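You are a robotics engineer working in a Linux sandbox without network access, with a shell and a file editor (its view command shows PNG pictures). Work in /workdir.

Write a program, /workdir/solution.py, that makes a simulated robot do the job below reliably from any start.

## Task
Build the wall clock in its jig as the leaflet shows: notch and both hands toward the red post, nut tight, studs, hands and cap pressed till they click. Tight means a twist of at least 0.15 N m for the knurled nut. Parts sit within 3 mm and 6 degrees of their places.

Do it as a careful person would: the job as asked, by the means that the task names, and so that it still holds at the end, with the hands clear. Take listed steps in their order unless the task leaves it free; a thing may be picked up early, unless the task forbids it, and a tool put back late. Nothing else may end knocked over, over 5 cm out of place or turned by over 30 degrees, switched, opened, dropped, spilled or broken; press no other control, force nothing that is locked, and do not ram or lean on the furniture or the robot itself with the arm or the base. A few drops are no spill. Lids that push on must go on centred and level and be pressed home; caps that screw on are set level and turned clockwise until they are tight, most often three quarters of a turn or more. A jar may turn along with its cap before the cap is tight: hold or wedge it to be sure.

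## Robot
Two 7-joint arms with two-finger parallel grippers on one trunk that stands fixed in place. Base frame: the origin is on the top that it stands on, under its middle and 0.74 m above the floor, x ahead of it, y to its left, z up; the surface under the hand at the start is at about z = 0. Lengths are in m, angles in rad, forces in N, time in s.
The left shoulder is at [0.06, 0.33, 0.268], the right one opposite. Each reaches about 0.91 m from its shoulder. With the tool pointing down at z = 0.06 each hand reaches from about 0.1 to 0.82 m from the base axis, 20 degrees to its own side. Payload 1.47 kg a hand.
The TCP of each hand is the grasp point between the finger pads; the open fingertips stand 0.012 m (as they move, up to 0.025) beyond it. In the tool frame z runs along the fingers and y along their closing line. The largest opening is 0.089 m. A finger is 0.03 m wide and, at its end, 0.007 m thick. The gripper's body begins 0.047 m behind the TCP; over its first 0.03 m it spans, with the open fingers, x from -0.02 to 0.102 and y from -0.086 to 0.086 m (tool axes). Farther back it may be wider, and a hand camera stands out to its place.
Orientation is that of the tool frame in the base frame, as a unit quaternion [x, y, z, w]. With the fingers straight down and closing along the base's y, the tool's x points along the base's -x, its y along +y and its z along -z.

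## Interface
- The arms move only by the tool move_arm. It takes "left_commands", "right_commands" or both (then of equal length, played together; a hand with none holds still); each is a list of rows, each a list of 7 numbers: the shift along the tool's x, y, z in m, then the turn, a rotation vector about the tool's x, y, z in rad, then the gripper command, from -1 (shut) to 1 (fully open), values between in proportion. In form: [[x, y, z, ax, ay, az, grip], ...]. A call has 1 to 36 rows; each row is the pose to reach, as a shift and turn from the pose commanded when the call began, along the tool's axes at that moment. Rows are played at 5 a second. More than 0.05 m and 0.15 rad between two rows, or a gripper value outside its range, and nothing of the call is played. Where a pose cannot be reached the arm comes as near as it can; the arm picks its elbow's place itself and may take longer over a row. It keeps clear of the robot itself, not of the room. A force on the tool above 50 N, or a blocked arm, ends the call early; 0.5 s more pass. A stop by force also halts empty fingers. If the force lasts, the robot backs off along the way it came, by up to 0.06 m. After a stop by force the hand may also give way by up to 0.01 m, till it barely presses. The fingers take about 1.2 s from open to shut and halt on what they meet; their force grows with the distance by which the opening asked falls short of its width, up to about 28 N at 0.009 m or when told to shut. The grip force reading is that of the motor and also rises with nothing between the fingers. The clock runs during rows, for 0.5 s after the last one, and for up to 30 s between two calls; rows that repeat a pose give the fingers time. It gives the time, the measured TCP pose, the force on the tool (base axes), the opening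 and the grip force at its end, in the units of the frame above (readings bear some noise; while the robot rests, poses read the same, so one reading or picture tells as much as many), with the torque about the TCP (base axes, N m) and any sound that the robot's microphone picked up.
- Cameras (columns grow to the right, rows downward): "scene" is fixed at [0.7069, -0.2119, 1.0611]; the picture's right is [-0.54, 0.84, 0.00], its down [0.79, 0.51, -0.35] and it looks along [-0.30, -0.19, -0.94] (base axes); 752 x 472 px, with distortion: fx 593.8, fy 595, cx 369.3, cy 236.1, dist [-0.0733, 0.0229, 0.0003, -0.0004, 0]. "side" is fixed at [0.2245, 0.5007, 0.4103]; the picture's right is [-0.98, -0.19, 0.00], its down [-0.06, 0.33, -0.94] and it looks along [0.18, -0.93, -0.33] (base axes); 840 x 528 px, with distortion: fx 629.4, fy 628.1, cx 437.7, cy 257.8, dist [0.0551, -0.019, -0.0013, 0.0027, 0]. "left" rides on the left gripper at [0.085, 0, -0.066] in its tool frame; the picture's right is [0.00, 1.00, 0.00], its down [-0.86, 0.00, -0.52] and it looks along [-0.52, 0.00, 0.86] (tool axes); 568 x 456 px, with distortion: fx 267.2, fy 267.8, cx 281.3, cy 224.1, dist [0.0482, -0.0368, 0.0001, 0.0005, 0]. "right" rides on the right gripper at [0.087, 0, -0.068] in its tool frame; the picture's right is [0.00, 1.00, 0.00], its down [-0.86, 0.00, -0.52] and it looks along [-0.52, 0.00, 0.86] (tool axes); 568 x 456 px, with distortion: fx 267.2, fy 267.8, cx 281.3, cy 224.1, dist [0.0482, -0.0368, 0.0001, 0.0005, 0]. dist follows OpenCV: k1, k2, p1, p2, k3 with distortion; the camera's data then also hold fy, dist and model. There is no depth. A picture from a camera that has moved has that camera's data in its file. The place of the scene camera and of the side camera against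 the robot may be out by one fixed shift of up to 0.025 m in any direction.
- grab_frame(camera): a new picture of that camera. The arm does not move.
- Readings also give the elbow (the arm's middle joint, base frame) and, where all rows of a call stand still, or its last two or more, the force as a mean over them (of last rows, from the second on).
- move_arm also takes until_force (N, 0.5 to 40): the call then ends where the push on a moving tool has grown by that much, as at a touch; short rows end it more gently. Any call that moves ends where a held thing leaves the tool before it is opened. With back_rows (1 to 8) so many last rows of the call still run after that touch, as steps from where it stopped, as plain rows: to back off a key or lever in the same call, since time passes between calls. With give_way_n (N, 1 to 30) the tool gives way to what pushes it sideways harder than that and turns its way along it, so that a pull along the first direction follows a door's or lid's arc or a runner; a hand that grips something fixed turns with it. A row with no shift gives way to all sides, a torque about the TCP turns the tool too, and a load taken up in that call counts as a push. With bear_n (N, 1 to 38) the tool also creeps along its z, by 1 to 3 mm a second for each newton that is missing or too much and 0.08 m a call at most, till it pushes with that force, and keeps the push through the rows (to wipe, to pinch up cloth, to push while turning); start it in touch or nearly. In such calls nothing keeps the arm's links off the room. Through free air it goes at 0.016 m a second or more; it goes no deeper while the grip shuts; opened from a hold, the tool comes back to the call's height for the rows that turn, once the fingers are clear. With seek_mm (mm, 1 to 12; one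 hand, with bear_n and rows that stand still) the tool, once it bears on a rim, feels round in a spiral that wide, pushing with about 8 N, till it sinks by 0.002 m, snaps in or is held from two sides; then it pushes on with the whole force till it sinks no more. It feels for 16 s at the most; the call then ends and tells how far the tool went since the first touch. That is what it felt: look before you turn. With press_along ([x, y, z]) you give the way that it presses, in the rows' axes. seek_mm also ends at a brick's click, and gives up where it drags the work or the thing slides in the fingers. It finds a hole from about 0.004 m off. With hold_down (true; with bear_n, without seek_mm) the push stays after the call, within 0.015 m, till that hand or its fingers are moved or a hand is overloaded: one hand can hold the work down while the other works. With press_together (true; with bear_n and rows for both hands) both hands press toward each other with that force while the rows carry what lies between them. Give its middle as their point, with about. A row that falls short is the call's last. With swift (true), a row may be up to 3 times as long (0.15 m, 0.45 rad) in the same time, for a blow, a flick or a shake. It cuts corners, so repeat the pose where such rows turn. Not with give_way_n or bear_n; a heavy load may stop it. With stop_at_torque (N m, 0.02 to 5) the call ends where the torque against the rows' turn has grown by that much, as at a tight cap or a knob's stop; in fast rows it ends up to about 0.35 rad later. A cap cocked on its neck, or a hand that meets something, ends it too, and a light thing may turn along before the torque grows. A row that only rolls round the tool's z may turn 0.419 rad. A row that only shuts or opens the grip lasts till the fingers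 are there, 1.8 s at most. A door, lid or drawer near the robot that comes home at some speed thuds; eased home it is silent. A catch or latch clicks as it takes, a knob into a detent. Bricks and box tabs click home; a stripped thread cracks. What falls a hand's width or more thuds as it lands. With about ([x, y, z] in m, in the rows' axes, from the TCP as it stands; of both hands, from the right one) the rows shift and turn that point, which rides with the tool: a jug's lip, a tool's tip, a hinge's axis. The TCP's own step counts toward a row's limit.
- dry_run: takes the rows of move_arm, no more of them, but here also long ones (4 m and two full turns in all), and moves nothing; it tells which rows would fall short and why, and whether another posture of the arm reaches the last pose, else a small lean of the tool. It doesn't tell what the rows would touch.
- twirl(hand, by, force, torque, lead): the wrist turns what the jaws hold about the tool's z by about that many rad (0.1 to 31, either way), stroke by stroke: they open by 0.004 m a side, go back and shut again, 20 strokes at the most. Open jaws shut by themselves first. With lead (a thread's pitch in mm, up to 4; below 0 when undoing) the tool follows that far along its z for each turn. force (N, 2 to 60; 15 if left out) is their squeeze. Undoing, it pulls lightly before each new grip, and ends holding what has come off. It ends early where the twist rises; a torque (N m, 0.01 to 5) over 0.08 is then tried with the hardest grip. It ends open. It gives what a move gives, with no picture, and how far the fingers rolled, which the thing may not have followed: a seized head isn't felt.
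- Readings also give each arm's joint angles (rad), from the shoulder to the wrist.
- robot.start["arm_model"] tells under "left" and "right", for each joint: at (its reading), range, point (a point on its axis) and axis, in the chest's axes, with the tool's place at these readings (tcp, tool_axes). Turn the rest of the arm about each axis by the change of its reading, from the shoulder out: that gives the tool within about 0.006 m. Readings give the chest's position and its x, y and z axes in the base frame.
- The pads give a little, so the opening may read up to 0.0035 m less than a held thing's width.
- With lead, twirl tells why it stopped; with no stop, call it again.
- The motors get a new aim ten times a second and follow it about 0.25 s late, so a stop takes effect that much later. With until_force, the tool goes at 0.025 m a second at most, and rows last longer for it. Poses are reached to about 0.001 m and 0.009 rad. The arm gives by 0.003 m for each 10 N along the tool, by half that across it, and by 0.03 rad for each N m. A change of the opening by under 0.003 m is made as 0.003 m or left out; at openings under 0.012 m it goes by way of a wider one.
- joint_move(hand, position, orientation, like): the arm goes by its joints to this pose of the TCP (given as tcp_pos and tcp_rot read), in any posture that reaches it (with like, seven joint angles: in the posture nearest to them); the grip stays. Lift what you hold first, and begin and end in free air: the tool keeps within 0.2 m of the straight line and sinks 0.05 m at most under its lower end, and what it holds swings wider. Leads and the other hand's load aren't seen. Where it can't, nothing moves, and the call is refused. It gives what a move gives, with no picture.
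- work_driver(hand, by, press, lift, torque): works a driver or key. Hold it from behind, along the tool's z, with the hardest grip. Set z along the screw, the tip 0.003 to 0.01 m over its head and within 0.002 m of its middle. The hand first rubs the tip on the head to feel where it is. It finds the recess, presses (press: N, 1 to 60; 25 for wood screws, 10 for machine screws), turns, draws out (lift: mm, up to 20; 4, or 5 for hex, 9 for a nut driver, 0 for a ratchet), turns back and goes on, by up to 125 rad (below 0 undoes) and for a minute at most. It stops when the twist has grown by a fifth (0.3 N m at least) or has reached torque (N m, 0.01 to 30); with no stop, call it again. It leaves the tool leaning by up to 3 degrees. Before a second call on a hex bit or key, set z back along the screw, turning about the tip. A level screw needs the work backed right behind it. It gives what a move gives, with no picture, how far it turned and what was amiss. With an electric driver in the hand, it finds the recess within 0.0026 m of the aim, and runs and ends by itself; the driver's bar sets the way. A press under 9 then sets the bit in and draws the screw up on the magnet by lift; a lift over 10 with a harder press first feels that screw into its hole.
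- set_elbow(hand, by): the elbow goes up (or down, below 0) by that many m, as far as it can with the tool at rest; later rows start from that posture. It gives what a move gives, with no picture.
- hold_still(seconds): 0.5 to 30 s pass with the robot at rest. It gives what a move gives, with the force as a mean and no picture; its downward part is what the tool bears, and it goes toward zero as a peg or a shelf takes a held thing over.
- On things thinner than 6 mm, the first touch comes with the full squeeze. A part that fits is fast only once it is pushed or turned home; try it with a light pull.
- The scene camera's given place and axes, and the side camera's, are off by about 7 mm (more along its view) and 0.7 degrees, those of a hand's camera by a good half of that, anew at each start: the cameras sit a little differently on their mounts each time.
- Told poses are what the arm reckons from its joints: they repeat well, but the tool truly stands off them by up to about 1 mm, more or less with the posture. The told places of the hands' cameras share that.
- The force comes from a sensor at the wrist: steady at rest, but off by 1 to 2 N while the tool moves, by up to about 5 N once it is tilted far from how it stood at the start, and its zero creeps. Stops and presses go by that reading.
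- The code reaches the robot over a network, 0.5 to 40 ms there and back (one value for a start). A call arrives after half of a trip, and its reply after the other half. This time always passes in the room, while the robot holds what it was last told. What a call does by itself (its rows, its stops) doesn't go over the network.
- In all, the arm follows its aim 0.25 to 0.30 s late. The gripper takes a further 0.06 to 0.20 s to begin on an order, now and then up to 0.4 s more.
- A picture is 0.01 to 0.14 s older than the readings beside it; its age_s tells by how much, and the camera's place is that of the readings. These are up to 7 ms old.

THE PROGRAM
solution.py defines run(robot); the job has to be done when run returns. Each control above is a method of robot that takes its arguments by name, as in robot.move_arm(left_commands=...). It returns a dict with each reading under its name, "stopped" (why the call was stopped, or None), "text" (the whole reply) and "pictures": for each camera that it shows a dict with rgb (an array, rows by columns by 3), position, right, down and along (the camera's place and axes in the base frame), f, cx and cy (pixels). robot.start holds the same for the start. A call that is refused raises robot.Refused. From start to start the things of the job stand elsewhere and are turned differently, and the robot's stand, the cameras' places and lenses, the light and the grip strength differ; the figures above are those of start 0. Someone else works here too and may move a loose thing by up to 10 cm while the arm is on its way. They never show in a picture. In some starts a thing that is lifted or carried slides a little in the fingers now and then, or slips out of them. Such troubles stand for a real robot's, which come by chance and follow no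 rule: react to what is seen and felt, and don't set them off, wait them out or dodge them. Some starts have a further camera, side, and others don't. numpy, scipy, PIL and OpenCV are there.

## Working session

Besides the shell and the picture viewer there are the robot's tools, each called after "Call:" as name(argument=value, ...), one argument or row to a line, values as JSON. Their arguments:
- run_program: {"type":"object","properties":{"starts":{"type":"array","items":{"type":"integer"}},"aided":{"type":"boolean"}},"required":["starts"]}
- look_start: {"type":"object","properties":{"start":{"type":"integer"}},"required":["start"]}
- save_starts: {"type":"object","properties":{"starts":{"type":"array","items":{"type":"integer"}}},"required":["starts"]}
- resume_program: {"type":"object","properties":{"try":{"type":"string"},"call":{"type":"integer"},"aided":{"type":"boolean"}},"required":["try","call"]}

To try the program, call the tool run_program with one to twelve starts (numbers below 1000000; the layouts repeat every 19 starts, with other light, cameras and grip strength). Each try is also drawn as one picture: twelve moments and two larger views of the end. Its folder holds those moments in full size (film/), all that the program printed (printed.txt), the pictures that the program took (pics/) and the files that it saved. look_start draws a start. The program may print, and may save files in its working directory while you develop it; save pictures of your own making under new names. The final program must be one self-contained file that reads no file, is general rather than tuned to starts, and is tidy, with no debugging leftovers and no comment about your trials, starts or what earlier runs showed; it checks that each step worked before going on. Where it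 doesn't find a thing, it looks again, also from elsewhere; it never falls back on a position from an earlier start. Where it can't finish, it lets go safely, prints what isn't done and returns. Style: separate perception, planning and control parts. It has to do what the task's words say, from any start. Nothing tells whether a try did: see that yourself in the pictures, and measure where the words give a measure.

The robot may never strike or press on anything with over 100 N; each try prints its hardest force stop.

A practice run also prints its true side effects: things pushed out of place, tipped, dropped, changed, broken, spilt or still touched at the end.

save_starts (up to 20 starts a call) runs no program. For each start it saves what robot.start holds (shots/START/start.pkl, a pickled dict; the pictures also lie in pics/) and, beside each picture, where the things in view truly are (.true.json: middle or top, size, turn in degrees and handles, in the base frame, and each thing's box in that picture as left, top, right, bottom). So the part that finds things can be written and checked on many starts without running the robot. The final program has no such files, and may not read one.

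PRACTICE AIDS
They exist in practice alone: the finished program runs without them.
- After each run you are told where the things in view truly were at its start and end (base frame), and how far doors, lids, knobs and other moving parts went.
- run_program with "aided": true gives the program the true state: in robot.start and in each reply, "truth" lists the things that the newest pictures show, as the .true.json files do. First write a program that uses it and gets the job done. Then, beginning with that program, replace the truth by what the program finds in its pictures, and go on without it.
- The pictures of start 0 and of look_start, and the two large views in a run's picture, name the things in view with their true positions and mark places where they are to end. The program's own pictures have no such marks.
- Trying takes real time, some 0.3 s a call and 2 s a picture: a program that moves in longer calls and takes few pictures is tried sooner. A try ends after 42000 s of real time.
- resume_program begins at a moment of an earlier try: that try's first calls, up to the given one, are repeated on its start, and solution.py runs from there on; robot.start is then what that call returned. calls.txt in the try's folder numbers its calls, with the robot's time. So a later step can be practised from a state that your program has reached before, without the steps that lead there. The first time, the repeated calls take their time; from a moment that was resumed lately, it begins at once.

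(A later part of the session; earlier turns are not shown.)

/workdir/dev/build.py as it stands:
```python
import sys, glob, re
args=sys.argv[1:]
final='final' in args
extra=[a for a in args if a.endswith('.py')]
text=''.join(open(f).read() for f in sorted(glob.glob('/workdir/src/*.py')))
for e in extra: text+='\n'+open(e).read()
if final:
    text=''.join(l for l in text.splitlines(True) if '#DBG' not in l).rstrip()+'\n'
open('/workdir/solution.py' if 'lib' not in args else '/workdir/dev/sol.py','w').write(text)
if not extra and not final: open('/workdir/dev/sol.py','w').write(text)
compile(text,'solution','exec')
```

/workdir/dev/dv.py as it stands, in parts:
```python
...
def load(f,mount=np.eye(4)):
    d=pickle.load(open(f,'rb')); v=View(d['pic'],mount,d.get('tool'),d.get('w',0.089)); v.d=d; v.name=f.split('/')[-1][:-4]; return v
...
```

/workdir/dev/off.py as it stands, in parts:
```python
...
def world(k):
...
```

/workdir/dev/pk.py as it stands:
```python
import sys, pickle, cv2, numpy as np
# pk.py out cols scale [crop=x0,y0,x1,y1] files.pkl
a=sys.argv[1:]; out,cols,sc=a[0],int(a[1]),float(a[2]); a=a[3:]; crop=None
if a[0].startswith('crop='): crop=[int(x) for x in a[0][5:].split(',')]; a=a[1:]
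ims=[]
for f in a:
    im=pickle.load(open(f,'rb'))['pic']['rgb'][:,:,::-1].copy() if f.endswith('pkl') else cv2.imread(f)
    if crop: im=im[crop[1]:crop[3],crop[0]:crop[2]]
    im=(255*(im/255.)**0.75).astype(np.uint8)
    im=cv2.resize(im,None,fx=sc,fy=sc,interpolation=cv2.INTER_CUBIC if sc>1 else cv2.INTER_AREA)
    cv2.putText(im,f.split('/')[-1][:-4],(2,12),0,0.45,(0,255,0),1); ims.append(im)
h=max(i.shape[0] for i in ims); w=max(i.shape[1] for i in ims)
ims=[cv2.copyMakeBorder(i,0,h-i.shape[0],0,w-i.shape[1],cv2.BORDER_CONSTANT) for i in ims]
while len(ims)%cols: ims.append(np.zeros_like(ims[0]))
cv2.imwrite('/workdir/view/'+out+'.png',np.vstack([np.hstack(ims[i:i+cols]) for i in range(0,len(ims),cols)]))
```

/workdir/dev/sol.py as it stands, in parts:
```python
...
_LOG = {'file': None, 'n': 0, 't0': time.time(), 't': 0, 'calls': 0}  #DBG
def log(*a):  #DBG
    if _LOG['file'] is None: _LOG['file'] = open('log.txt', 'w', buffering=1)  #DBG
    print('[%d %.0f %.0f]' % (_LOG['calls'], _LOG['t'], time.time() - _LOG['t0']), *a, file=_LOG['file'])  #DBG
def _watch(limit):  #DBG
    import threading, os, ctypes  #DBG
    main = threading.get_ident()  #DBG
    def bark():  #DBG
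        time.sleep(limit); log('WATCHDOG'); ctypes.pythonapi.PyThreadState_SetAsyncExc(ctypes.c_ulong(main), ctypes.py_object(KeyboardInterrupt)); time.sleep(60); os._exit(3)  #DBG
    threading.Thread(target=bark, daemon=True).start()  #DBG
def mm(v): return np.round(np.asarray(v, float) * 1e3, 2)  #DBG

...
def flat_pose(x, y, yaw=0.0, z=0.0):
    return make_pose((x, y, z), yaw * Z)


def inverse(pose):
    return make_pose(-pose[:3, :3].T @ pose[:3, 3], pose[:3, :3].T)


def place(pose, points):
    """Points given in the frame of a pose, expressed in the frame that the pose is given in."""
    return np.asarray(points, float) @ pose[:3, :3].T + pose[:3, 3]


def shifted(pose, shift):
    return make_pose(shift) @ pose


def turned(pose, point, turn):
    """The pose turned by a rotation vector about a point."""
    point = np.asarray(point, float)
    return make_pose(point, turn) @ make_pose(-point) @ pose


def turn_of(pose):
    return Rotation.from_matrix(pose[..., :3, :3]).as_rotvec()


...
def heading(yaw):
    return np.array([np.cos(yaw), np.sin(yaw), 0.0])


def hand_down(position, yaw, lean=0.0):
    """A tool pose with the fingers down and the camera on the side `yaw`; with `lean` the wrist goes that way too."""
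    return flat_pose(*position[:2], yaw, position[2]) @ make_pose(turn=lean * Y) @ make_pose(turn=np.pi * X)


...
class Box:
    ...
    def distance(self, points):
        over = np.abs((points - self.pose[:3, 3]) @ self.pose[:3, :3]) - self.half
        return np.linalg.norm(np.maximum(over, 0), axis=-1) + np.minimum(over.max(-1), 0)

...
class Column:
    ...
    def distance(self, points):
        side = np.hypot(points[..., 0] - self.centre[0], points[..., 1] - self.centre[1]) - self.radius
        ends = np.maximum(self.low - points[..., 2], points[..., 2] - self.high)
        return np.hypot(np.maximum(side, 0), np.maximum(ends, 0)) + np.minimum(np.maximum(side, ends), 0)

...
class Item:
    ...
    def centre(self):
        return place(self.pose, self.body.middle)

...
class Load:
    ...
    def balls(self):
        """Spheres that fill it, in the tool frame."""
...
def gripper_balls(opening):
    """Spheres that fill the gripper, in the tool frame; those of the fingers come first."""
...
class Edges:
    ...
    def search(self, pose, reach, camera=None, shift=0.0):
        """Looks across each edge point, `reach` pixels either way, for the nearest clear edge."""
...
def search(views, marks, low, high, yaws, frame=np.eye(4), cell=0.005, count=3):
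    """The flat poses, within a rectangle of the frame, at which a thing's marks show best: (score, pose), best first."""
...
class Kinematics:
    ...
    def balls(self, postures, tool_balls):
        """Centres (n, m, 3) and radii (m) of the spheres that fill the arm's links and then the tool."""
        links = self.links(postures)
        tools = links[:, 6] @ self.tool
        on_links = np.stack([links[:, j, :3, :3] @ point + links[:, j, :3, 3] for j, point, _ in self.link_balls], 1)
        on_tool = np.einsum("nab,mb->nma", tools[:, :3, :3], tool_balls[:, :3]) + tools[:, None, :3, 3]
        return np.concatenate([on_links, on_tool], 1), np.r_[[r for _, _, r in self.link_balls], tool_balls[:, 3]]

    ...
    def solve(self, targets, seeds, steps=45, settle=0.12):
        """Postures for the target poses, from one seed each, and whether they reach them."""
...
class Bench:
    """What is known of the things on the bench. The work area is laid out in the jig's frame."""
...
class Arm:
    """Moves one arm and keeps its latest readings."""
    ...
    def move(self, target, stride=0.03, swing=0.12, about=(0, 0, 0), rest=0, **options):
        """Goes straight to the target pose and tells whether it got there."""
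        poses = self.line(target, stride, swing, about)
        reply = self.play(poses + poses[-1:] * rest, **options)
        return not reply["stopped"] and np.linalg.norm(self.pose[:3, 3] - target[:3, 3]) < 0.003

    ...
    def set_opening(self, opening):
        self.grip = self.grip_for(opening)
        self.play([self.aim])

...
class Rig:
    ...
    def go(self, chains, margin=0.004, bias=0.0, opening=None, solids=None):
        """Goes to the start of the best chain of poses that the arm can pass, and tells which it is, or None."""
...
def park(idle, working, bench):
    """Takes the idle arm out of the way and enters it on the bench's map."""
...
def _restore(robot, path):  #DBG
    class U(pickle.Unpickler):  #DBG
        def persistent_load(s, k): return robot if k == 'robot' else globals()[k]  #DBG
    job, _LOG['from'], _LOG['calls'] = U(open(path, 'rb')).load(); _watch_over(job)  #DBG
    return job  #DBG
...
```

```bash
cd /workdir && sed -n '/STEP 2 /,$p' runs/023_start4/log.txt | cut -c1-260 | head -50; ls runs/023_start4 | tr '\n' ' '
```

```text
[117 180 140] STEP 2 the hanger
[118 181 140]     move_arm  p [701.9 417.7  66.2]  F [ 0.3 -0.1 -0.5] w 32.4 
[119 184 142]     joint_move  p [499.2 144.2 138.5]  F [-0.2 -0.1 -0.1] w 32.4 
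[120 186 143]     joint_move  p [218.9 117.5 100.3]  F [ 0.3  0.1 -0.1] w 32.4 
[121 187 144]     hold_still {'seconds': 0.5} p [218.9 117.5 100.3]  F [ 0.3  0.1 -0.2] w 32.4 
[123 190 146]     move_arm {'until_force': 6} p [254.  152.1  70.9]  F [ 0.3 -0.1 -0.4] w 32.4 
[124 191 146]     hold_still {'seconds': 0.5} p [253.9 152.   71. ]  F [ 0.2 -0.1 -0.3] w 32.4 
[125 191 147] part hanger [ 0.17 -0.01  0.73] -0.13713485853207424 0.8909774436090225
[125 191 147]     TRUTH steel hanger minus expected: tool [ 0.1 -1.6  0.7] jig [-1.6  0.1 -0.7] yaw 0 tilt 0 0 [0.022, 0.024]
[126 193 147]     move_arm  p [253.6 152.6  60.3]  F [ 0.1 -0.1 -0.2] w 32.4 
[127 194 148]     move_arm  p [253.3 152.6  60.4]  F [ 0.3 -0.1 -0.3] w 32.4 
[128 196 149]     move_arm {'until_force': 4} p [253.5 152.4  45.5]  F [0.2 0.  0. ] w 32.4 
[128 196 149]   take: touched False short 0.42
[129 198 152]     move_arm  p [252.2 153.2  45.6]  F [ 0.6 -0.1  0.1] w 20.0 
[130 199 154]     hold_still {'seconds': 0.5} p [252.2 153.2  45.6]  F [0.1 0.  0.1] w 20.0 
[130 199 154]   held [21.36  0.85 22.83] 20.0
[131 200 155]     move_arm  p [252.6 153.3  80.1]  F [ 0.3 -0.3 -0.2] w 20.0 
[132 201 157]     hold_still {'seconds': 0.5} p [252.6 153.   79.9]  F [ 0.2 -0.2 -0.1] w 20.0 
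[133 201 157] in hand hanger [-0.78  0.5   0.71] [-0.0036  0.6131  0.1634] 0.6511627906976745
[133 201 157]     TRUTH steel hanger minus expected: tool [-0.7 -0.4  1. ] jig [-0.4 -0.7 -1. ] yaw 0 tilt 0 0 [0.057, 0.058]
[134 201 158] scene [9.51 2.07 7.5 ] -0.3253337975039277 0.9380530973451328 0.9380530973451328
[135 202 159]     move_arm  p [252.9 152.8  95.1]  F [ 0.2 -0.3 -0.3] w 20.0 
[136 204 161]     joint_move  p [513.7 378.9 149.6]  F [-0.1 -0.4 -0.3] w 20.0 
[137 205 162]     move_arm  p [524.9 324.8 154.8]  F [ 0.3  0.1 -0.3] w 20.0 
[138 206 164]     hold_still {'seconds': 0.5} p [524.7 325.  154.9]  F [ 0.2  0.  -0.3] w 20.0 
[140 208 165]     move_arm  p [556.2 398.7 154.5]  F [-0.1 -0.1 -0.4] w 20.0 
[141 209 167]     hold_still {'seconds': 0.5} p [555.9 399.4 154.6]  F [ 0.3  0.1 -0.1] w 20.0 
[143 210 168]     move_arm  p [513.7 377.7 150.2]  F [ 0.6 -0.1  0.1] w 20.0 
[143 210 168] shaft [ 0.01  0.41 -0.14] 0.7938931297709924 2
[144 211 169]     hold_still {'seconds': 0.5} p [513.7 377.7 149.7]  F [ 0.1  0.  -0.3] w 20.0 
[145 211 170] in hand hanger [-0.9   0.28  0.29] [ 0.0159  0.0722 -0.4307] 0.6744186046511628
[145 211 170]     TRUTH steel hanger minus expected: tool [-1.  -0.3  0.8] jig [ 1.  -0.3 -0.8] yaw 0 tilt 0 0 [0.126, 0.128]
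[146 212 171]     move_arm  p [514.1 377.8 130.9]  F [0.3 0.1 0.1] w 0.0 stopped in row 3 (left hand): the held thing left the tool; the commanded pose is now the measured one
[146 212 171] TROUBLE the hanger the hanger slipped out of the fingers
[146 212 171] Traceback (most recent call last):
  File "solution.py", line 2613, in run
    for shortfall in job.build(): print('Not done:', shortfall); log('NOT DONE', shortfall)  #DBG
                     ~~~~~~~~~^^
  File "solution.py", line 2559, in build
    step()
    ~~~~^^
  File "solution.py", line 2191, in <lambda>
    ("the hanger", lambda: self.lay_on(HANGER)),
                           ~~~~~~~~~~~^^^^^^^^
  File "solution.py", line 2382, in lay_on
    self.thread(part, part.seat + 0.003)
    ~~~~~~~~~~~^^^^^^^^^^^^^^^^^^^^^^^^^
  File "solution.py", line 2369, in thread
    rig.insert(bench.shaft @ flat_pose(0, 0, turn, part.seat), search, SHAFT_TIP + 0.003, seek=part is not HANGER)
    ~~~~~~~~~~^^^^^^^^^^^^^^^^^^^^^^^^^^^^^^^^^^^^^^^^^^^^^^^^^^^^^^^^^^^^^^^^^^^^^^^^^^^^^^^^^^^^^^^^^^^^^^^^^^^^
0007_over.pkl 0010_jig.pkl 0013_jig.pkl 0016_jig.pkl 0019_jig.pkl 0023_survey.pkl 0027_survey.pkl 0032_survey.pkl 0036_survey.pkl 0040_survey.pkl 0046_survey.pkl 0050_survey.pkl 0053_survey.pkl 0056_face.pkl 0059_face.pkl 0063_inspect.pkl 0068_inspect.pkl 0072_aside.pkl 0075_hover.pkl 0091_inspect.pkl 0095_inspect.pkl 0101_aside.pkl 0104_hover.pkl 0122_aside.pkl 0125_hover.pkl 0133_held.pkl 0134_scene.pkl 0139_shaft.pkl 0142_shaft.pkl 0145_held.pkl calls.txt film film.png log.txt pics printed.txt solution.py state_01.pk state_02.pk 
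```

```bash
cd /workdir && python3 dev/pk.py a 2 1 runs/023_start0/0709_inspect.pkl runs/023_start0/0718_aside.pkl && python3 dev/pk.py b 2 0.9 runs/023_start0/film/11_1097s.png runs/023_start4/film/11_212s.png
```

```text
(no output)
```

View /workdir/view/a.png

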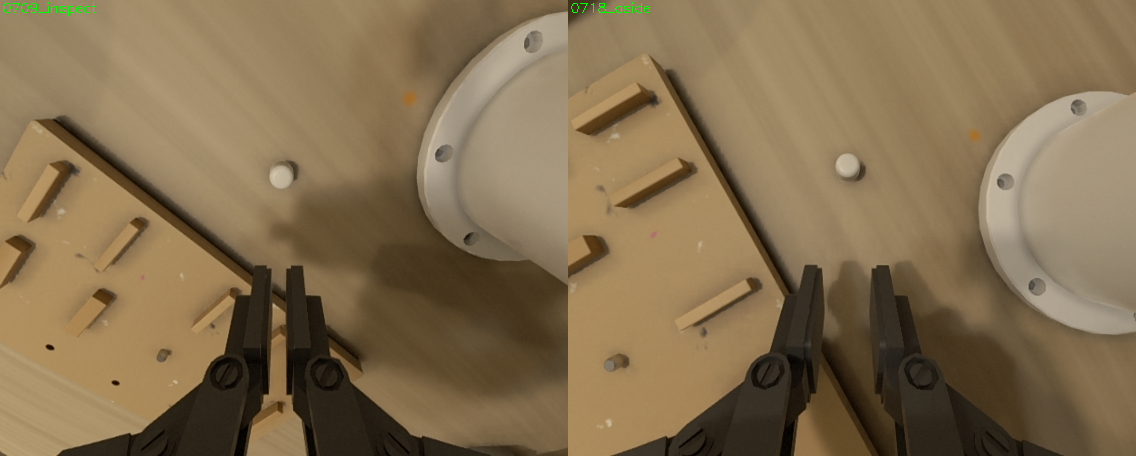

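View /workdir/view/b.png

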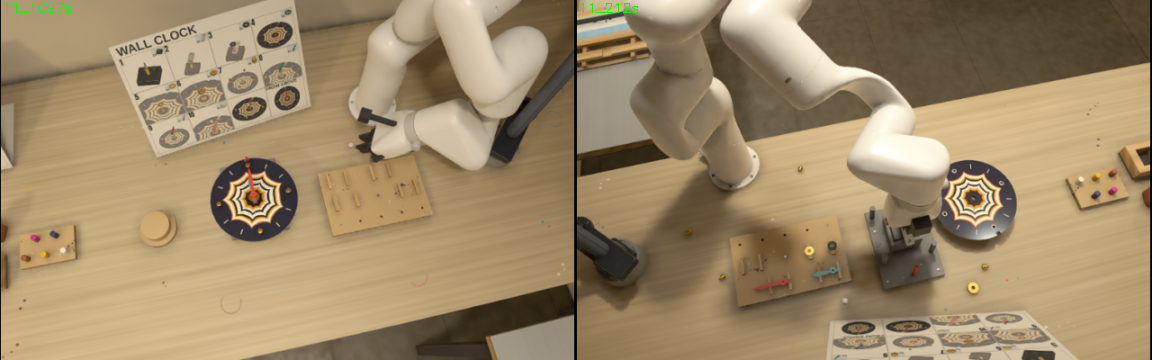

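```bash
cd /workdir && cat dev/off.py dev/truth.py; cat dev/t22.py | head -50
```

```text
from dv import *
def tp(t,dy=0,z=0): return flat_pose(t['centre'][0],t['centre'][1],np.radians(t['yaw']+dy),z)
class Fake:
    def __init__(s,k): s.start=pickle.load(open(f'/workdir/shots/{k}/start.pkl','rb'))
def world(k):
    T=tr.truth(k); b=Bench(tjig(k)); r=Fake(k)
    if k==16:
        vs=[View(p,tool=Arm(r,c).pose if c in('left','right') else None) for c,p in r.start['pictures'].items()]
        b.jig=b.shaft=max((search([v],JIG_MARKS,(-.1,-.85),(.9,.85),np.radians([-45,-135]))[0] for v in vs),key=lambda x:x[0])[1]
    arm=min((Arm(r,s) for s in ('left','right')),key=lambda a:np.linalg.norm(a.kinematics.shoulder-b.jig[:3,3]))
    b.board=tp(T['parts board'][0],90) if 'parts board' in T else b.jig@flat_pose(0,-.25)
    b.leaflet=tp(T['leaflet'][0],90)@flat_pose(-.0935,0) if 'leaflet' in T else b.jig@flat_pose(.2,0)
    b.face=tp(T['poured clock face'][0],90,.0465); b.stand=b.face[:2,3]
    b.waiting={p:b.board@flat_pose(*p.slot,RIDGE_TOP) for p in BOARD_PARTS}
    sh=arm.kinematics.shoulder*(1,-1,1); b.other_arm=[Column(sh,.1,0,.37)]
    for n,B in (('hour stud',STUD_BODY),('knurled nut',NUT_BODY),('white cap',CAP_BODY)):
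        for t in T.get(n,[]):
            c=np.array(t['centre']); tl=np.radians(t['tilt']); y=np.radians(t['yaw'])
            if B is NUT_BODY and tl>.3:
                so=[jig_solids(b.jig)[0],board_solids(b.board)[0]]; q=c*(1,1,0)+.005*Z; g=[distance_to(so,q+1e-4*a)-distance_to(so,q) for a in (X,Y)]; y=np.arctan2(g[1],g[0])
            ax=heading(y)*np.sin(tl)+Z*np.cos(tl)
            b.loose.append(Item(B,axis_pose(B,c+(.003*ax if B is STUD_BODY else 0),ax)))
    return Rig(arm,b)
import json, glob, pickle, numpy as np
def truth(s):
    th={}
    for f in sorted(glob.glob(f'/workdir/shots/{s%19}/pics/*.true.json')):
        for t in json.load(open(f))['things']: th[(t['name'],tuple(t['centre']))]=t
    T={}
    for k in sorted(th): T.setdefault(k[0],[]).append(th[k])
    if 'clock movement' not in T: T['clock movement']=[{'centre':[0.428,0.463,0.075],'yaw':-135}]
    return T
def jig(s):
    m=truth(s)['clock movement'][0]; return np.array([*m['centre'][:2],0]),np.radians(m['yaw']+90)
from off import *
import re
for k in range(19):
    rig=world(k); b=rig.bench; out=[]; t0=time.time()
    for it in b.loose:
        lev=float(b.level(it.centre-.003*it.axis)); lev=.01 if it.centre[2]>.0145 and lev==0 else lev; so=b.obstacles(it); G=mounting_grasps(it,lev); tag=it.body.name+('*' if b.in_the_way(it) else '')
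        c=min([x[0] for x in rig.rate([g.chain() for g in G],0.002,G[0].width+G[0].gap,so)]) if G else np.inf
        if c<3 and '*' not in tag: out.append('%s ok%.1f'%(tag,c)); continue
        for gap in (.008,.004,.002):
            G=shifting_grasps(it,lev,gap,so+rig.arm.planner.own_base)
            if not G: continue
            r=np.array([x[0] for x in rig.rate([g.chain() for g in G],0.0,G[0].width+G[0].gap,so)]); i=np.argmin(r+[g.cost for g in G])
            if np.isfinite(r[i]): break
        if not G or not np.isfinite(r[i]): out.append('%s NONE(%d)%s'%(tag,len(G),mm(place(inverse(b.jig),it.centre)))); continue
        h=inverse(G[i].tool)@it.pose; D=setting_down(it.body,h)[0]
        out.append('%s w%d gap%d c%.1f+%.1f lean%.0f off%.0f ->t%.0f drop%.0f'%(tag,G[i].width*1e3,gap*1e3,G[i].cost,r[i],np.degrees(np.arccos(-G[i].tool[2,2])),place(h,it.body.middle)[0]*1e3,np.degrees(np.arccos((D@h)[2,2])),it.body.underside(D@h)*1e3))
    print(k,len(b.free_spots(b.jig[:3,3],rig.arm.kinematics.shoulder)),' | '.join(o for o in out if 'ok0' not in o and not re.search(r'gap8 c0.[0-3]\+0.\d lean0 .*drop[01]',o)),'%.0fs'%(time.time()-t0),flush=True)
```

```bash
cd /workdir/dev && python3 build.py lib >/dev/null; cat > t25.py <<'E'
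from off import *
for k in range(19):
    rig=world(k); b=rig.bench; sh=rig.arm.kinematics.shoulder
    d=sorted((np.linalg.norm((it.centre-sh)[:2]),it.body.name,np.round(it.centre[:2],3).tolist()) for it in b.loose)
    dp=sorted((round(np.linalg.norm((p[:3,3]-sh)[:2]),3),q.name) for q,p in b.waiting.items())
    tk=sorted((round(np.linalg.norm(it.centre[:2]),3),it.body.name) for it in b.loose)
    print(k,rig.arm.side,len(b.loose),[(round(x[0],3),x[1],x[2]) for x in d if x[0]<.2],dp[0],'trunk',[t for t in tk if t[0]<.17])
E
python3 t25.py | sed 's/np.float64//g'
```

```text
0 right 6 [((0.137), 'cap', [0.196, -0.318])] ((0.198), 'minute hand') trunk [((0.155), 'nut')]
1 right 6 [] ((0.188), 'minute hand') trunk []
2 left 6 [((0.125), 'stud', [0.178, 0.29]), ((0.198), 'nut', [0.258, 0.331])] ((0.261), 'rubber washer') trunk []
3 left 6 [((0.104), 'stud', [0.16, 0.354])] ((0.213), 'hanger') trunk []
4 left 6 [((0.164), 'stud', [0.204, 0.409]), ((0.195), 'stud', [0.074, 0.135])] ((0.263), 'hanger') trunk [((0.154), 'stud')]
5 right 6 [((0.157), 'stud', [0.213, -0.294])] ((0.286), 'minute hand') trunk []
6 left 6 [((0.174), 'cap', [0.173, 0.462]), ((0.2), 'stud', [0.154, 0.506])] ((0.226), 'hanger') trunk []
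7 left 6 [((0.131), 'stud', [0.128, 0.218])] ((0.266), 'hanger') trunk [((0.084), 'stud'), ((0.11), 'stud')]
8 right 6 [] ((0.212), 'minute hand') trunk []
9 left 6 [((0.142), 'stud', [0.196, 0.369])] ((0.263), 'hanger') trunk []
10 right 6 [((0.17), 'stud', [0.229, -0.311])] ((0.245), 'hour hand') trunk []
11 left 6 [((0.2), 'stud', [0.036, 0.132])] ((0.211), 'hanger') trunk [((0.137), 'stud')]
12 right 6 [] ((0.227), 'minute hand') trunk []
13 left 6 [] ((0.3), 'brass washer') trunk [((0.163), 'stud')]
14 left 6 [((0.129), 'stud', [0.188, 0.316]), ((0.152), 'stud', [0.202, 0.275])] ((0.263), 'hanger') trunk []
15 right 6 [((0.122), 'nut', [0.182, -0.339])] ((0.178), 'minute hand') trunk []
16 left 6 [((0.115), 'cap', [0.17, 0.365])] ((0.222), 'hanger') trunk []
17 right 6 [((0.099), 'stud', [0.116, -0.249]), ((0.159), 'nut', [0.218, -0.308])] ((0.165), 'minute hand') trunk []
18 right 6 [] ((0.236), 'minute hand') trunk []
```

```bash
cd /workdir && cat dev/build.py && cat > dev/e16.py <<'E'
def run(robot):
    _watch(900)
    try:
        arms={s:Arm(robot,s) for s in ('left','right')}; L,R=arms['left'],arms['right']
        b=Bench(flat_pose(.45,-.4,np.radians(-135))); b.other_arm=[]
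        sh=R.kinematics.shoulder*(1,1,0)
        def dry(a,poses):
            back=inverse(a.aim)
            rows=[[*map(float,(back@p)[:3,3]),*map(float,turn_of(back@p)),a.grip] for p in poses]
            t=time.time()
            try: r=robot.dry_run(**{a.side+'_commands':rows})
            except robot.Refused as e: return 'REF '+str(e)
            return '%.2fs '%(time.time()-t)+' | '.join(l for l in r['text'].split('\n') if not l.startswith(('t:','left_','right_','chest')))+' KEYS '+str([k for k in r if not k.startswith(('left_','right_'))])
        R.set_opening(.02); L.reply=R.reply; L.set_opening(.02); R.reply=L.reply
        R.move(hand_down(sh+(.33,0,.1),np.pi/2),stride=.04); L.reply=R.reply
        log(R.posture)
        for yaw in (0,90,180):
          for lean in (0,.3,.6):
            o=hand_down(np.zeros(3),np.radians(yaw)); o=turned(o,np.zeros(3),lean*Y)
            P=[shifted(o,sh+(r,0,.026)-place(o,(0,0,.025))*(1,1,0)) for r in (.3,.05)]
            log('near',yaw,lean,dry(R,P))
        R.move(hand_down(sh+(.2,-.3,.4),np.pi/2),stride=.04)
        R.move(hand_down(sh+(-.05,-.35,.4),np.pi/4),stride=.04); L.reply=R.reply
        for yaw in (0,90,180):
          for lean in (0,.3,.6):
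            o=hand_down(np.zeros(3),np.radians(yaw)); o=turned(o,np.zeros(3),lean*Y)
            P=[shifted(o,sh+(r,0,.026)-place(o,(0,0,.025))*(1,1,0)) for r in (.3,.05)]
            log('far',yaw,lean,dry(L,P))
    except BaseException: log(traceback.format_exc()); print('EXC')
E
python3 dev/build.py dev/e16.py
```

```text
import sys, glob, re
args=sys.argv[1:]
final='final' in args
extra=[a for a in args if a.endswith('.py')]
text=''.join(open(f).read() for f in sorted(glob.glob('/workdir/src/*.py')))
for e in extra: text+='\n'+open(e).read()
if final:
    text=''.join(l for l in text.splitlines(True) if '#DBG' not in l).rstrip()+'\n'
open('/workdir/solution.py' if 'lib' not in args else '/workdir/dev/sol.py','w').write(text)
if not extra and not final: open('/workdir/dev/sol.py','w').write(text)
compile(text,'solution','exec')
```

Call:
run_program(
  starts=[0],
  aided=true,
)

```text
start 0: the program ran to its end; ended at 13 s after 23 calls; force stops 1, the hardest at 64 N; side effects: none; picture: runs/024_start0/film.png
truly, at the start (base frame, m): steel hanger middle [0.224, -0.141, 0.023], turned 45.0 degrees; rubber washer middle [0.354, -0.269, 0.024], turned 135.0 degrees; poured clock face middle [0.636, -0.592, 0.043], turned 104.0 degrees; brass washer middle [0.317, -0.233, 0.023], turned 135.0 degrees; knurled nut middle [0.146, -0.052, 0.005], turned 89.0 degrees; hour stud middle [0.417, -0.111, 0.006], turned -117.0 degrees; hour stud middle [0.334, -0.421, 0.006], turned 151.0 degrees; hour stud middle [0.52, -0.254, 0.006], turned 13.0 degrees; hour stud middle [0.257, -0.405, 0.006], turned -51.0 degrees; short hour hand middle [0.295, -0.291, 0.026], turned 45.0 degrees; long minute hand middle [0.21, -0.207, 0.026], turned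 45.0 degrees; white cap middle [0.196, -0.318, 0.006], turned 131.0 degrees; leaflet middle [0.268, -0.665, 0.133], turned 144.0 degrees; clock movement middle [0.463, -0.428, 0.075], turned 135.0 degrees; parts board middle [0.279, -0.202, 0.011], turned 135.0 degrees
truly, at the end (base frame, m): steel hanger middle [0.224, -0.141, 0.023], turned 45.0 degrees; rubber washer middle [0.354, -0.269, 0.024], turned 135.0 degrees; poured clock face middle [0.636, -0.592, 0.043], turned 104.0 degrees; brass washer middle [0.317, -0.233, 0.023], turned 135.0 degrees; knurled nut middle [0.146, -0.052, 0.005], turned 89.0 degrees; hour stud middle [0.417, -0.111, 0.006], turned -117.0 degrees; hour stud middle [0.334, -0.421, 0.006], turned 151.0 degrees; hour stud middle [0.52, -0.254, 0.006], turned 13.0 degrees; hour stud middle [0.257, -0.405, 0.006], turned -51.0 degrees; short hour hand middle [0.295, -0.291, 0.026], turned 45.0 degrees; long minute hand middle [0.21, -0.207, 0.026], turned 45.0 degrees; white cap middle [0.196, -0.318, 0.006], turned 131.0 degrees; leaflet middle [0.268, -0.665, 0.133], turned 144.0 degrees; parts board middle [0.279, -0.202, 0.011], turned 135.0 degrees
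```

```bash
cd /workdir && cut -c1-520 runs/024_start0/log.txt
```

```text
[1 2 1]     move_arm  p [ 365.9 -553.   394.2]  F [0. 0. 0.] w 20.5 
[2 4 2]     move_arm  p [462.4 -28.7 306.4]  F [-0.1 -0.1  0.2] w 19.8 
[3 7 3]     move_arm  p [ 383.7 -381.1  168.8] OFF [-51.1  -6.2 -68.8] 0.363 F [ 0.1 -0.2  0.2] w 20.5 right hand out of reach, approached as far as the arm can: row 11 (row 11: joint 2, 7 at its end (1 is at the shoulder); short by 0.007 m and 0.035 rad)
[3 7 3] [-2.037 -2.016  0.916  2.457  1.356  2.323  3.063]
[3 7 4] near 0 0 0.28s right hand would fall short: row 1, 2 (row 1: joint 2, 7 at its end (1 is at the shoulder); short by 0.154 m and 1.92 rad; no clear posture reaches the last pose from here) KEYS ['stopped', 'text', 'right hand would fall short', 'truth', 'pictures']
[3 7 4] near 0 0.3 0.10s right hand would fall short: row 1, 2 (row 1: joint 2, 7 at its end (1 is at the shoulder); short by 0.153 m and 1.937 rad; no clear posture reaches the last pose from here) KEYS ['stopped', 'text', 'right hand would fall short', 'truth', 'pictures']
[3 7 4] near 0 0.6 0.11s right hand would fall short: row 1, 2 (row 1: joint 2, 7 at its end (1 is at the shoulder); short by 0.152 m and 1.99 rad; no clear posture reaches the last pose from here) KEYS ['stopped', 'text', 'right hand would fall short', 'truth', 'pictures']
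[3 7 4] near 90 0 0.08s right hand would fall short: row 1, 2 (row 1: joint 2, 7 at its end (1 is at the shoulder); short by 0.152 m and 0.367 rad; no clear posture reaches the last pose from here) KEYS ['stopped', 'text', 'right hand would fall short', 'truth', 'pictures']
[3 7 4] near 90 0.3 0.07s right hand would fall short: row 1, 2 (row 1: joint 2, 7 at its end (1 is at the shoulder); short by 0.151 m and 0.454 rad; no clear posture reaches the last pose from here) KEYS ['stopped', 'text', 'right hand would fall short', 'truth', 'pictures']
[3 7 4] near 90 0.6 0.08s right hand would fall short: row 1, 2 (row 1: joint 2, 7 at its end (1 is at the shoulder); short by 0.15 m and 0.681 rad; no clear posture reaches the last pose from here) KEYS ['stopped', 'text', 'right hand would fall short', 'truth', 'pictures']
[3 7 4] near 180 0 0.10s right hand would fall short: row 2 (row 2: the arm would meet the robot's body; short by 0.236 m and 0.0 rad; no clear posture reaches the last pose from here) KEYS ['stopped', 'text', 'right hand would fall short', 'truth', 'pictures']
[3 7 4] near 180 0.3 0.10s right hand would fall short: row 2 (row 2: the arm would meet the robot's body; short by 0.15 m and 0.0 rad; no clear posture reaches the last pose from here) KEYS ['stopped', 'text', 'right hand would fall short', 'truth', 'pictures']
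[3 7 4] near 180 0.6 0.10s right hand would fall short: row 2 (row 2: the arm would meet the robot's body; short by 0.075 m and 0.0 rad; no clear posture reaches the last pose from here) KEYS ['stopped', 'text', 'right hand would fall short', 'truth', 'pictures']
[4 11 6]     move_arm  p [ 260.9 -630.8  399.1]  F [-0.1  0.1 -0.1] w 20.5 
[5 12 7]     move_arm  p [  76.7 -669.6  395.6] OFF [54.59 39.88  4.4 ] 0.224 F [0.7 0.8 0.1] w 20.5 right hand out of reach, approached as far as the arm can: row 6 (row 6: joint 1, 7 at its end (1 is at the shoulder); short by 0.012 m and 0.052 rad) | stops so far: 1, the hardest at 64 N | stopped in row 7 (right hand): the force on the tool passed its limit at 64 N (the readings are from after the stop); the commanded pose is now the measured one
[5 12 8] far 0 0 0.69s left hand would fall short: row 2 (row 2: the arm would meet the other arm; short by 0.146 m and 0.0 rad; no clear posture reaches the last pose from here) KEYS ['stopped', 'text', 'left hand would fall short', 'truth', 'pictures']
[5 12 8] far 0 0.3 0.48s left hand would fall short: row 1, 2 (row 1: the arm is stretched; short by 0.126 m and 0.925 rad; no clear posture reaches the last pose from here) KEYS ['stopped', 'text', 'left hand would fall short', 'truth', 'pictures']
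[5 12 8] far 0 0.6 0.42s left hand would fall short: row 1, 2 (row 1: the arm is stretched; short by 0.241 m and 1.798 rad; no clear posture reaches the last pose from here) KEYS ['stopped', 'text', 'left hand would fall short', 'truth', 'pictures']
[5 12 9] far 90 0 0.32s left hand would fall short: row 1, 2 (row 1: joint 7 at its end (1 is at the shoulder); short by 0.043 m and 0.157 rad; no clear posture reaches the last pose from here) KEYS ['stopped', 'text', 'left hand would fall short', 'truth', 'pictures']
[5 12 9] far 90 0.3 0.31s left hand would fall short: row 1, 2 (row 1: joint 7 at its end (1 is at the shoulder); short by 0.077 m and 0.279 rad; no clear posture reaches the last pose from here) KEYS ['stopped', 'text', 'left hand would fall short', 'truth', 'pictures']
[5 12 9] far 90 0.6 0.27s left hand would fall short: row 1, 2 (row 1: joint 7 at its end (1 is at the shoulder); short by 0.111 m and 0.436 rad; no clear posture reaches the last pose from here) KEYS ['stopped', 'text', 'left hand would fall short', 'truth', 'pictures']
[5 12 10] far 180 0 0.36s left hand would fall short: row 2 (row 2: the arm would meet the other arm; short by 0.148 m and 0.0 rad; no clear posture reaches the last pose from here) KEYS ['stopped', 'text', 'left hand would fall short', 'truth', 'pictures']
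[5 12 10] far 180 0.3 0.32s left hand would fall short: row 1, 2 (row 1: the arm is stretched; short by 0.065 m and 0.052 rad; no clear posture reaches the last pose from here) KEYS ['stopped', 'text', 'left hand would fall short', 'truth', 'pictures']
[5 12 10] far 180 0.6 0.36s left hand would fall short: row 1, 2 (row 1: the arm is stretched; short by 0.13 m and 0.192 rad; no clear posture reaches the last pose from here) KEYS ['stopped', 'text', 'left hand would fall short', 'truth', 'pictures']
```

```bash
cd /workdir && cat > dev/e16.py <<'E'
def run(robot):
    _watch(1200)
    import re
    try:
        job=_restore(robot,'/workdir/runs/023_start0/state_01.pk'); _LOG.pop('hook')
        a=job.arm; a.reply=robot.start; a.aim=a.pose; a.grip=1.0
        park(Arm(robot,'left'),a,job.bench); a.set_opening(.021)
        sh=a.kinematics.shoulder*(1,1,0); out=heading(np.radians(5)); side=np.cross(Z,out); data=[]
        def dry(a,poses):
            back=inverse(a.aim)
            rows=[[*map(float,(back@p)[:3,3]),*map(float,turn_of(back@p)),a.grip] for p in poses]
            r=robot.dry_run(**{a.side+'_commands':rows})
            return r.get(a.side+' hand would fall short') or r['text']
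        for lean,sl in ((0,0),(.25,0),(.5,0),(.75,0),(1.0,0),(.3,.5),(.6,-.5)):
          for yaw in (0,45,90,135,180,270):
            o=turned(turned(hand_down(np.zeros(3),np.radians(yaw+5)),np.zeros(3),lean*side),np.zeros(3),sl*out)
            at=lambda r,z: shifted(o,sh+r*out+z*Z-place(o,(0,0,.025)))
            if job.rig.go([[at(.2,.06),at(.2,.04)]],0.003) is None: log('nogo',lean,sl,yaw); continue
            rs=np.arange(.2,.05,-.005); t=dry(a,[at(r,.002) for r in rs])
            m=re.search(r'row (\d+)',t); n=int(m.group(1))-1 if m else len(rs)
            log('probe',lean,sl,yaw,'r',round(rs[max(n-1,0)],3),n,t[t.find('('):][:170],a.posture)
            data.append((lean,sl,yaw,a.posture,[at(r,.002) for r in rs],n,t))
        pickle.dump(data,open('probe.pk','wb'))
    except BaseException: log(traceback.format_exc()); print('EXC')
E
python3 dev/build.py dev/e16.py
```

```text
(no output)
```

Call:
run_program(
  starts=[0],
  aided=true,
)

```text
start 0: the program ran to its end; ended at 127 s after 100 calls; force stops 0; side effects: none; picture: runs/025_start0/film.png
truly, at the start (base frame, m): steel hanger middle [0.224, -0.141, 0.023], turned 45.0 degrees; rubber washer middle [0.354, -0.269, 0.024], turned 135.0 degrees; poured clock face middle [0.636, -0.592, 0.043], turned 104.0 degrees; brass washer middle [0.317, -0.233, 0.023], turned 135.0 degrees; knurled nut middle [0.146, -0.052, 0.005], turned 89.0 degrees; hour stud middle [0.417, -0.111, 0.006], turned -117.0 degrees; hour stud middle [0.334, -0.421, 0.006], turned 151.0 degrees; hour stud middle [0.52, -0.254, 0.006], turned 13.0 degrees; hour stud middle [0.257, -0.405, 0.006], turned -51.0 degrees; short hour hand middle [0.295, -0.291, 0.026], turned 45.0 degrees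; long minute hand middle [0.21, -0.207, 0.026], turned 45.0 degrees; white cap middle [0.196, -0.318, 0.006], turned 131.0 degrees; leaflet middle [0.268, -0.665, 0.133], turned 144.0 degrees; clock movement middle [0.463, -0.428, 0.075], turned 135.0 degrees; parts board middle [0.279, -0.202, 0.011], turned 135.0 degrees
truly, at the end (base frame, m): steel hanger middle [0.224, -0.141, 0.023], turned 45.0 degrees; rubber washer middle [0.354, -0.269, 0.024], turned 135.0 degrees; poured clock face middle [0.636, -0.592, 0.043], turned 104.0 degrees; brass washer middle [0.317, -0.233, 0.023], turned 135.0 degrees; knurled nut middle [0.146, -0.052, 0.005], turned 89.0 degrees; hour stud middle [0.417, -0.111, 0.006], turned -117.0 degrees; hour stud middle [0.334, -0.421, 0.006], turned 151.0 degrees; hour stud middle [0.52, -0.254, 0.006], turned 13.0 degrees; hour stud middle [0.257, -0.405, 0.006], turned -51.0 degrees; short hour hand middle [0.295, -0.291, 0.026], turned 45.0 degrees; long minute hand middle [0.21, -0.207, 0.026], turned 45.0 degrees; white cap middle [0.196, -0.318, 0.006], turned 131.0 degrees; parts board middle [0.279, -0.202, 0.011], turned 135.0 degrees; clock movement middle [0.463, -0.428, 0.075], turned 135.0 degrees; leaflet middle [0.268, -0.665, 0.133], turned 144.0 degrees
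```

```bash
cd /workdir && grep -E 'probe|nogo|Trace|Error|refused|stopped' runs/025_start0/log.txt | sed 's/^\[[0-9 ]*\] //; s/no clear posture reaches the last pose from here/NCP/; s/the arm would meet the robot.s body/BODY/; s/short by.*rad;//' | cut -c1-170
```

```text
probe 0 0 0 r 0.175 6 (row 7: BODY;  NCP) [-1.211 -0.368  1.068  2.697 -2.625 -0.698  2.468]
probe 0 0 45 r 0.175 6 (row 7: BODY;  NCP) [-1.241 -0.391  1.089  2.697 -2.599 -0.709  1.656]
probe 0 0 90 r 0.175 6 (row 7: BODY;  NCP) [-1.22  -0.375  1.075  2.695 -2.621 -0.703  0.897]
probe 0 0 135 r 0.175 6 (row 7: BODY;  NCP) [-1.222 -0.375  1.079  2.695 -2.62  -0.702  0.108]
probe 0 0 180 r 0.18 5 (row 6: BODY;  NCP) [-1.194 -0.356  1.063  2.69  -2.648 -0.693 -0.642]
probe 0 0 270 r 0.175 6 (row 7: BODY;  NCP) [-1.169 -0.339  1.045  2.686 -2.672 -0.686 -2.185]
probe 0.25 0 0 r 0.11 19 (row 20: BODY;  NCP) [ 0.072 -0.476  0.021  2.911  0.009  0.958 -0.007]
probe 0.25 0 45 r 0.11 19 (row 20: BODY;  NCP) [ 0.091 -0.476 -0.007  2.911 -0.002  0.956 -0.789]
probe 0.25 0 90 r 0.13 15 (row 16: BODY;  NCP) [ 0.117 -0.476 -0.03   2.913 -0.019  0.955 -1.555]
probe 0.25 0 135 r 0.115 18 (row 19: BODY;  NCP) [ 0.148 -0.476 -0.07   2.911 -0.037  0.955 -2.328]
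probe 0.25 0 180 r 0.15 11 (row 12: BODY;  NCP) [-0.641 -0.641  0.812  2.889  0.494  1.058  2.738]
probe 0.25 0 270 r 0.13 15 (row 16: BODY;  NCP) [ 0.08  -0.469  0.007  2.908  0.002  0.958  1.564]
probe 0.5 0 0 r 0.085 24 (row 25: BODY;  NCP) [ 0.113 -0.183 -0.026  2.691 -0.003  1.133  0.002]
probe 0.5 0 45 r 0.095 22 (row 23: BODY;  NCP) [ 0.093 -0.18  -0.002  2.69  -0.003  1.133 -0.78 ]
probe 0.5 0 90 r 0.105 20 (row 21: BODY;  NCP) [ 0.154 -0.182 -0.07   2.691 -0.01   1.131 -1.562]
probe 0.5 0 135 r 0.095 22 (row 23: BODY;  NCP) [ 0.134 -0.178 -0.049  2.69  -0.007  1.133 -2.347]
probe 0.5 0 180 r 0.115 18 (row 19: BODY;  NCP) [ 1.344 -0.586 -1.288  2.665 -0.503  1.267 -2.674]
probe 0.5 0 270 r 0.105 20 (row 21: BODY;  NCP) [ 0.082 -0.182  0.005  2.691  0.002  1.131  1.567]
probe 0.75 0 0 r 0.075 26 (row 27: BODY;  NCP) [ 0.113  0.087 -0.028  2.477  0.003  1.328 -0.005]
probe 0.75 0 45 r 0.09 23 (row 24: BODY;  NCP) [ 0.086  0.089  0.003  2.477 -0.003  1.328 -0.782]
probe 0.75 0 90 r 0.09 23 (row 24: BODY;  NCP) [ 0.054  0.086  0.033  2.478 -0.002  1.325 -1.573]
probe 0.75 0 135 r 0.09 23 (row 24: BODY;  NCP) [ 0.024  0.093  0.063  2.473 -0.005  1.33  -2.349]
probe 0.75 0 180 r 0.08 25 (row 26: BODY;  NCP) [ 0.635  0.754 -0.71   2.056 -2.8   -1.285 -0.433]
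probe 0.75 0 270 r 0.09 23 (row 24: BODY;  NCP) [ 0.236  0.087 -0.145  2.478  0.009  1.328  1.566]
probe 1.0 0 0 r 0.065 28 (row 29: BODY;  NCP; it does with the tool turned by [-0.052, 0.5 [ 0.099  0.34  -0.01   2.271  0.     1.531  0.   ]
probe 1.0 0 45 r 0.08 25 (row 26: BODY;  NCP) [ 0.059  0.34   0.03   2.271 -0.005  1.531 -0.778]
probe 1.0 0 90 r 0.085 24 (row 25: BODY;  NCP) [ 0.061  0.344  0.026  2.267 -0.005  1.534 -1.564]
probe 1.0 0 135 r 0.08 25 (row 26: BODY;  NCP) [ 0.012  0.34   0.073  2.271 -0.014  1.531 -2.342]
probe 1.0 0 180 r 0.065 28 (row 29: BODY;  NCP) [-0.993  0.719  1.107  2.248 -0.396  1.646 -2.66 ]
probe 1.0 0 270 r 0.085 24 (row 25: BODY;  NCP) [ 0.075  0.344  0.012  2.267 -0.003  1.532  1.576]
probe 0.3 0.5 0 r 0.09 23 (row 24: BODY;  NCP) [-0.288 -0.225 -0.007  2.768  0.36   1.117 -0.702]
probe 0.3 0.5 45 r 0.11 19 (row 20: BODY;  NCP) [-0.269 -0.234 -0.024  2.775  0.354  1.11  -1.485]
probe 0.3 0.5 90 r 0.115 18 (row 19: BODY;  NCP) [-0.255 -0.225 -0.04   2.768  0.353  1.114 -2.267]
probe 0.3 0.5 135 r 0.12 17 (row 18: BODY;  NCP) [ 0.759 -0.487 -1.121  2.78  -0.087  1.061 -2.67 ]
probe 0.3 0.5 180 r 0.125 16 (row 17: BODY;  NCP) [-0.262 -0.227 -0.033  2.772  0.353  1.11   2.443]
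probe 0.3 0.5 270 r 0.115 18 (row 19: BODY;  NCP) [-0.267 -0.232 -0.024  2.772  0.356  1.112  0.876]
probe 0.6 -0.5 0 r 0.085 24 (row 25: BODY;  NCP) [ 0.368  0.047  0.002  2.538 -0.234  1.295  0.595]
probe 0.6 -0.5 45 r 0.085 24 (row 25: BODY;  NCP) [ 0.346  0.051  0.026  2.534 -0.236  1.299 -0.194]
probe 0.6 -0.5 90 r 0.095 22 (row 23: BODY;  NCP) [ 0.325  0.047  0.045  2.536 -0.236  1.297 -0.979]
probe 0.6 -0.5 135 r 0.095 22 (row 23: BODY;  NCP) [ 0.305  0.049  0.066  2.536 -0.237  1.299 -1.763]
probe 0.6 -0.5 180 r 0.085 24 (row 25: BODY;  NCP) [ 0.284  0.051  0.086  2.534 -0.236  1.3   -2.55 ]
probe 0.6 -0.5 270 r 0.095 22 (row 23: BODY;  NCP) [ 0.36   0.047  0.01   2.536 -0.234  1.297  2.164]
```

```bash
cd /workdir/dev && cat > t26.py <<'E'
from off import *
rig=world(0); K=rig.arm.kinematics; P=rig.arm.planner
D=pickle.load(open('../runs/025_start0/probe.pk','rb')); B=gripper_balls(.021); nl=len(K.link_balls)
for lean,sl,yaw,q,poses,n,t in D:
    for p in poses[:n]: q=K.solve(p[None],q[None],steps=12)[0][0]
    c,r=K.balls(q,B); c=c[0]
    g1=P.own_base[0].distance(c)-r; g2=P.own_base[1].distance(c)-r
    i=5+np.argmin(g1[5:]); j=5+np.argmin(g2[5:])
    nm=lambda i: 'link%d'%i if i<nl else str(mm(B[i-nl]).astype(int))
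    print(lean,sl,yaw,'col %.0f %s z%.0f'%(g1[i]*1e3,nm(i),c[i,2]*1e3),'| ball %.0f %s z%.0f'%(g2[j]*1e3,nm(j),c[j,2]*1e3),q.round(2)[1:6])
E
python3 t26.py
```

```text
0 0 0 col 52 [-43  -7 -93  12] z120 | ball 30 [   0    0 -250   40] z277 [-0.21  1.37  2.81 -2.62 -0.43]
0 0 45 col 61 [ -6 -50 -50  10] z78 | ball 30 [   0    0 -250   40] z277 [-0.21  1.37  2.81 -2.62 -0.43]
0 0 90 col 47 [  6 -50 -50  10] z78 | ball 30 [   0    0 -250   40] z277 [-0.21  1.37  2.81 -2.62 -0.43]
0 0 135 col 38 [ 87   0 -87  23] z114 | ball 30 [   0    0 -250   40] z277 [-0.21  1.37  2.81 -2.62 -0.43]
0 0 180 col 2 [ 87   0 -87  23] z114 | ball 35 [   0    0 -250   40] z277 [-0.21  1.43  2.79 -2.62 -0.43]
0 0 270 col 47 [ -6  50 -50  10] z78 | ball 30 [   0    0 -250   40] z277 [-0.21  1.37  2.81 -2.62 -0.43]
0.25 0 0 col 82 [-43   7 -93  12] z198 | ball -16 link6 z395 [-0.86  0.08  3.08  0.08  0.97]
0.25 0 45 col 84 [ -6 -50 -50  10] z156 | ball -16 link6 z395 [-0.86 -0.02  3.08 -0.02  0.97]
0.25 0 90 col 70 [  6 -50 -50  10] z120 | ball -16 link6 z372 [-0.6  -0.07  3.08 -0.06  0.8 ]
0.25 0 135 col 60 [ 87   0 -87  23] z179 | ball -16 link6 z386 [-0.78 -0.23  3.08 -0.22  0.92]
0.25 0 180 col 2 [ 87   0 -87  23] z132 | ball -14 link7 z286 [-0.96  1.32  3.04  1.06  1.17]
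0.25 0 270 col 71 [  6  50 -50  10] z120 | ball -16 link6 z372 [-0.6   0.02  3.08  0.01  0.8 ]
0.5 0 0 col 21 [-12 -14  22   3] z15 | ball -16 link6 z345 [-0.38 -0.03  3.08 -0.02  0.91]
0.5 0 45 col 9 [-12 -14  22   3] z13 | ball -15 link6 z340 [-0.33 -0.01  3.07 -0.    0.9 ]
0.5 0 90 col 19 [  6 -50 -50  10] z93 | ball -5 link6 z340 [-0.29 -0.08  3.04 -0.03  0.89]
0.5 0 135 col 9 [ 12 -14  22   3] z13 | ball -15 link6 z340 [-0.33 -0.06  3.07 -0.03  0.9 ]
0.5 0 180 col 1 [ 87   0 -87  23] z142 | ball 21 link9 z280 [-0.95 -1.49  2.93 -0.94  1.33]
0.5 0 270 col 19 [ -6  50 -50  10] z93 | ball -5 link6 z340 [-0.29  0.01  3.04  0.    0.89]
0.75 0 0 col -2 [-12  14  22   3] z12 | ball 29 link6 z319 [-0.04 -0.03  2.92 -0.    1.01]
0.75 0 45 col 7 [-12 -14  22   3] z17 | ball 42 link6 z319 [-0.    0.    2.87  0.    1.02]
0.75 0 90 col 10 [  2 -14  22   3] z14 | ball 42 link6 z319 [-0.    0.03  2.87  0.    1.02]
0.75 0 135 col 7 [ 12 -14  22   3] z17 | ball 42 link6 z319 [-0.    0.06  2.87  0.    1.02]
0.75 0 180 col 2 [ 87   0 -87  23] z143 | ball 28 [ 87   0 -87  23] z143 [ 0.8  -0.83  2.49 -2.6  -0.97]
0.75 0 270 col 10 [-2 14 22  3] z14 | ball 42 link6 z319 [-0.   -0.15  2.87 -0.    1.02]
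1.0 0 0 col -9 [-12 -14  22   3] z14 | ball 77 link6 z280 [ 0.25 -0.01  2.74  0.    1.16]
1.0 0 45 col 1 [-12 -14  22   3] z19 | ball 91 link6 z280 [ 0.28  0.03  2.69 -0.01  1.18]
1.0 0 90 col 8 [  2 -14  22   3] z15 | ball 94 link5 z347 [ 0.28  0.03  2.67 -0.01  1.19]
1.0 0 135 col 1 [ 12 -14  22   3] z19 | ball 90 [ 87   0 -87  23] z114 [ 0.28  0.07  2.69 -0.02  1.18]
1.0 0 180 col -9 [ 12 -14  22   3] z14 | ball 46 [ 87   0 -87  23] z136 [ 0.68  1.09  2.7  -0.56  1.34]
1.0 0 270 col 8 [-2 14 22  3] z15 | ball 94 link5 z347 [ 0.28  0.01  2.67 -0.    1.19]
0.3 0.5 0 col 22 [-12 -14  22   3] z18 | ball -16 link6 z340 [-0.34  0.09  3.08  0.33  0.93]
0.3 0.5 45 col 17 [ -6 -50 -50  10] z91 | ball -9 link6 z335 [-0.27  0.02  3.06  0.34  0.91]
0.3 0.5 90 col 18 [  6 -50 -50  10] z81 | ball -5 link6 z335 [-0.25 -0.    3.04  0.34  0.9 ]
0.3 0.5 135 col 4 [ 87   0 -87  23] z141 | ball 9 link9 z269 [-0.9  -1.55  2.98 -0.79  1.11]
0.3 0.5 180 col 7 [ 87   0 -87  23] z118 | ball 3 link6 z335 [-0.22 -0.01  3.01  0.35  0.89]
0.3 0.5 270 col 18 [ -6  50 -50  10] z81 | ball -5 link6 z335 [-0.25  0.01  3.04  0.34  0.9 ]
0.6 -0.5 0 col 6 [-12  14  22   3] z17 | ball 31 link6 z317 [-0.03  0.05  2.91 -0.17  1.01]
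0.6 -0.5 45 col 0 [-12 -14  22   3] z13 | ball 31 link6 z317 [-0.03  0.08  2.91 -0.17  1.01]
0.6 -0.5 90 col 14 [ -7 -14  22   3] z14 | ball 39 link6 z317 [-0.    0.09  2.88 -0.18  1.02]
0.6 -0.5 135 col 10 [ 12 -14  22   3] z14 | ball 39 link6 z317 [-0.    0.11  2.88 -0.18  1.02]
0.6 -0.5 180 col 6 [ 12 -14  22   3] z17 | ball 31 link6 z317 [-0.03  0.14  2.91 -0.17  1.01]
0.6 -0.5 270 col 14 [ 7 14 22  3] z14 | ball 39 link6 z317 [-0.    0.06  2.88 -0.19  1.02]
```

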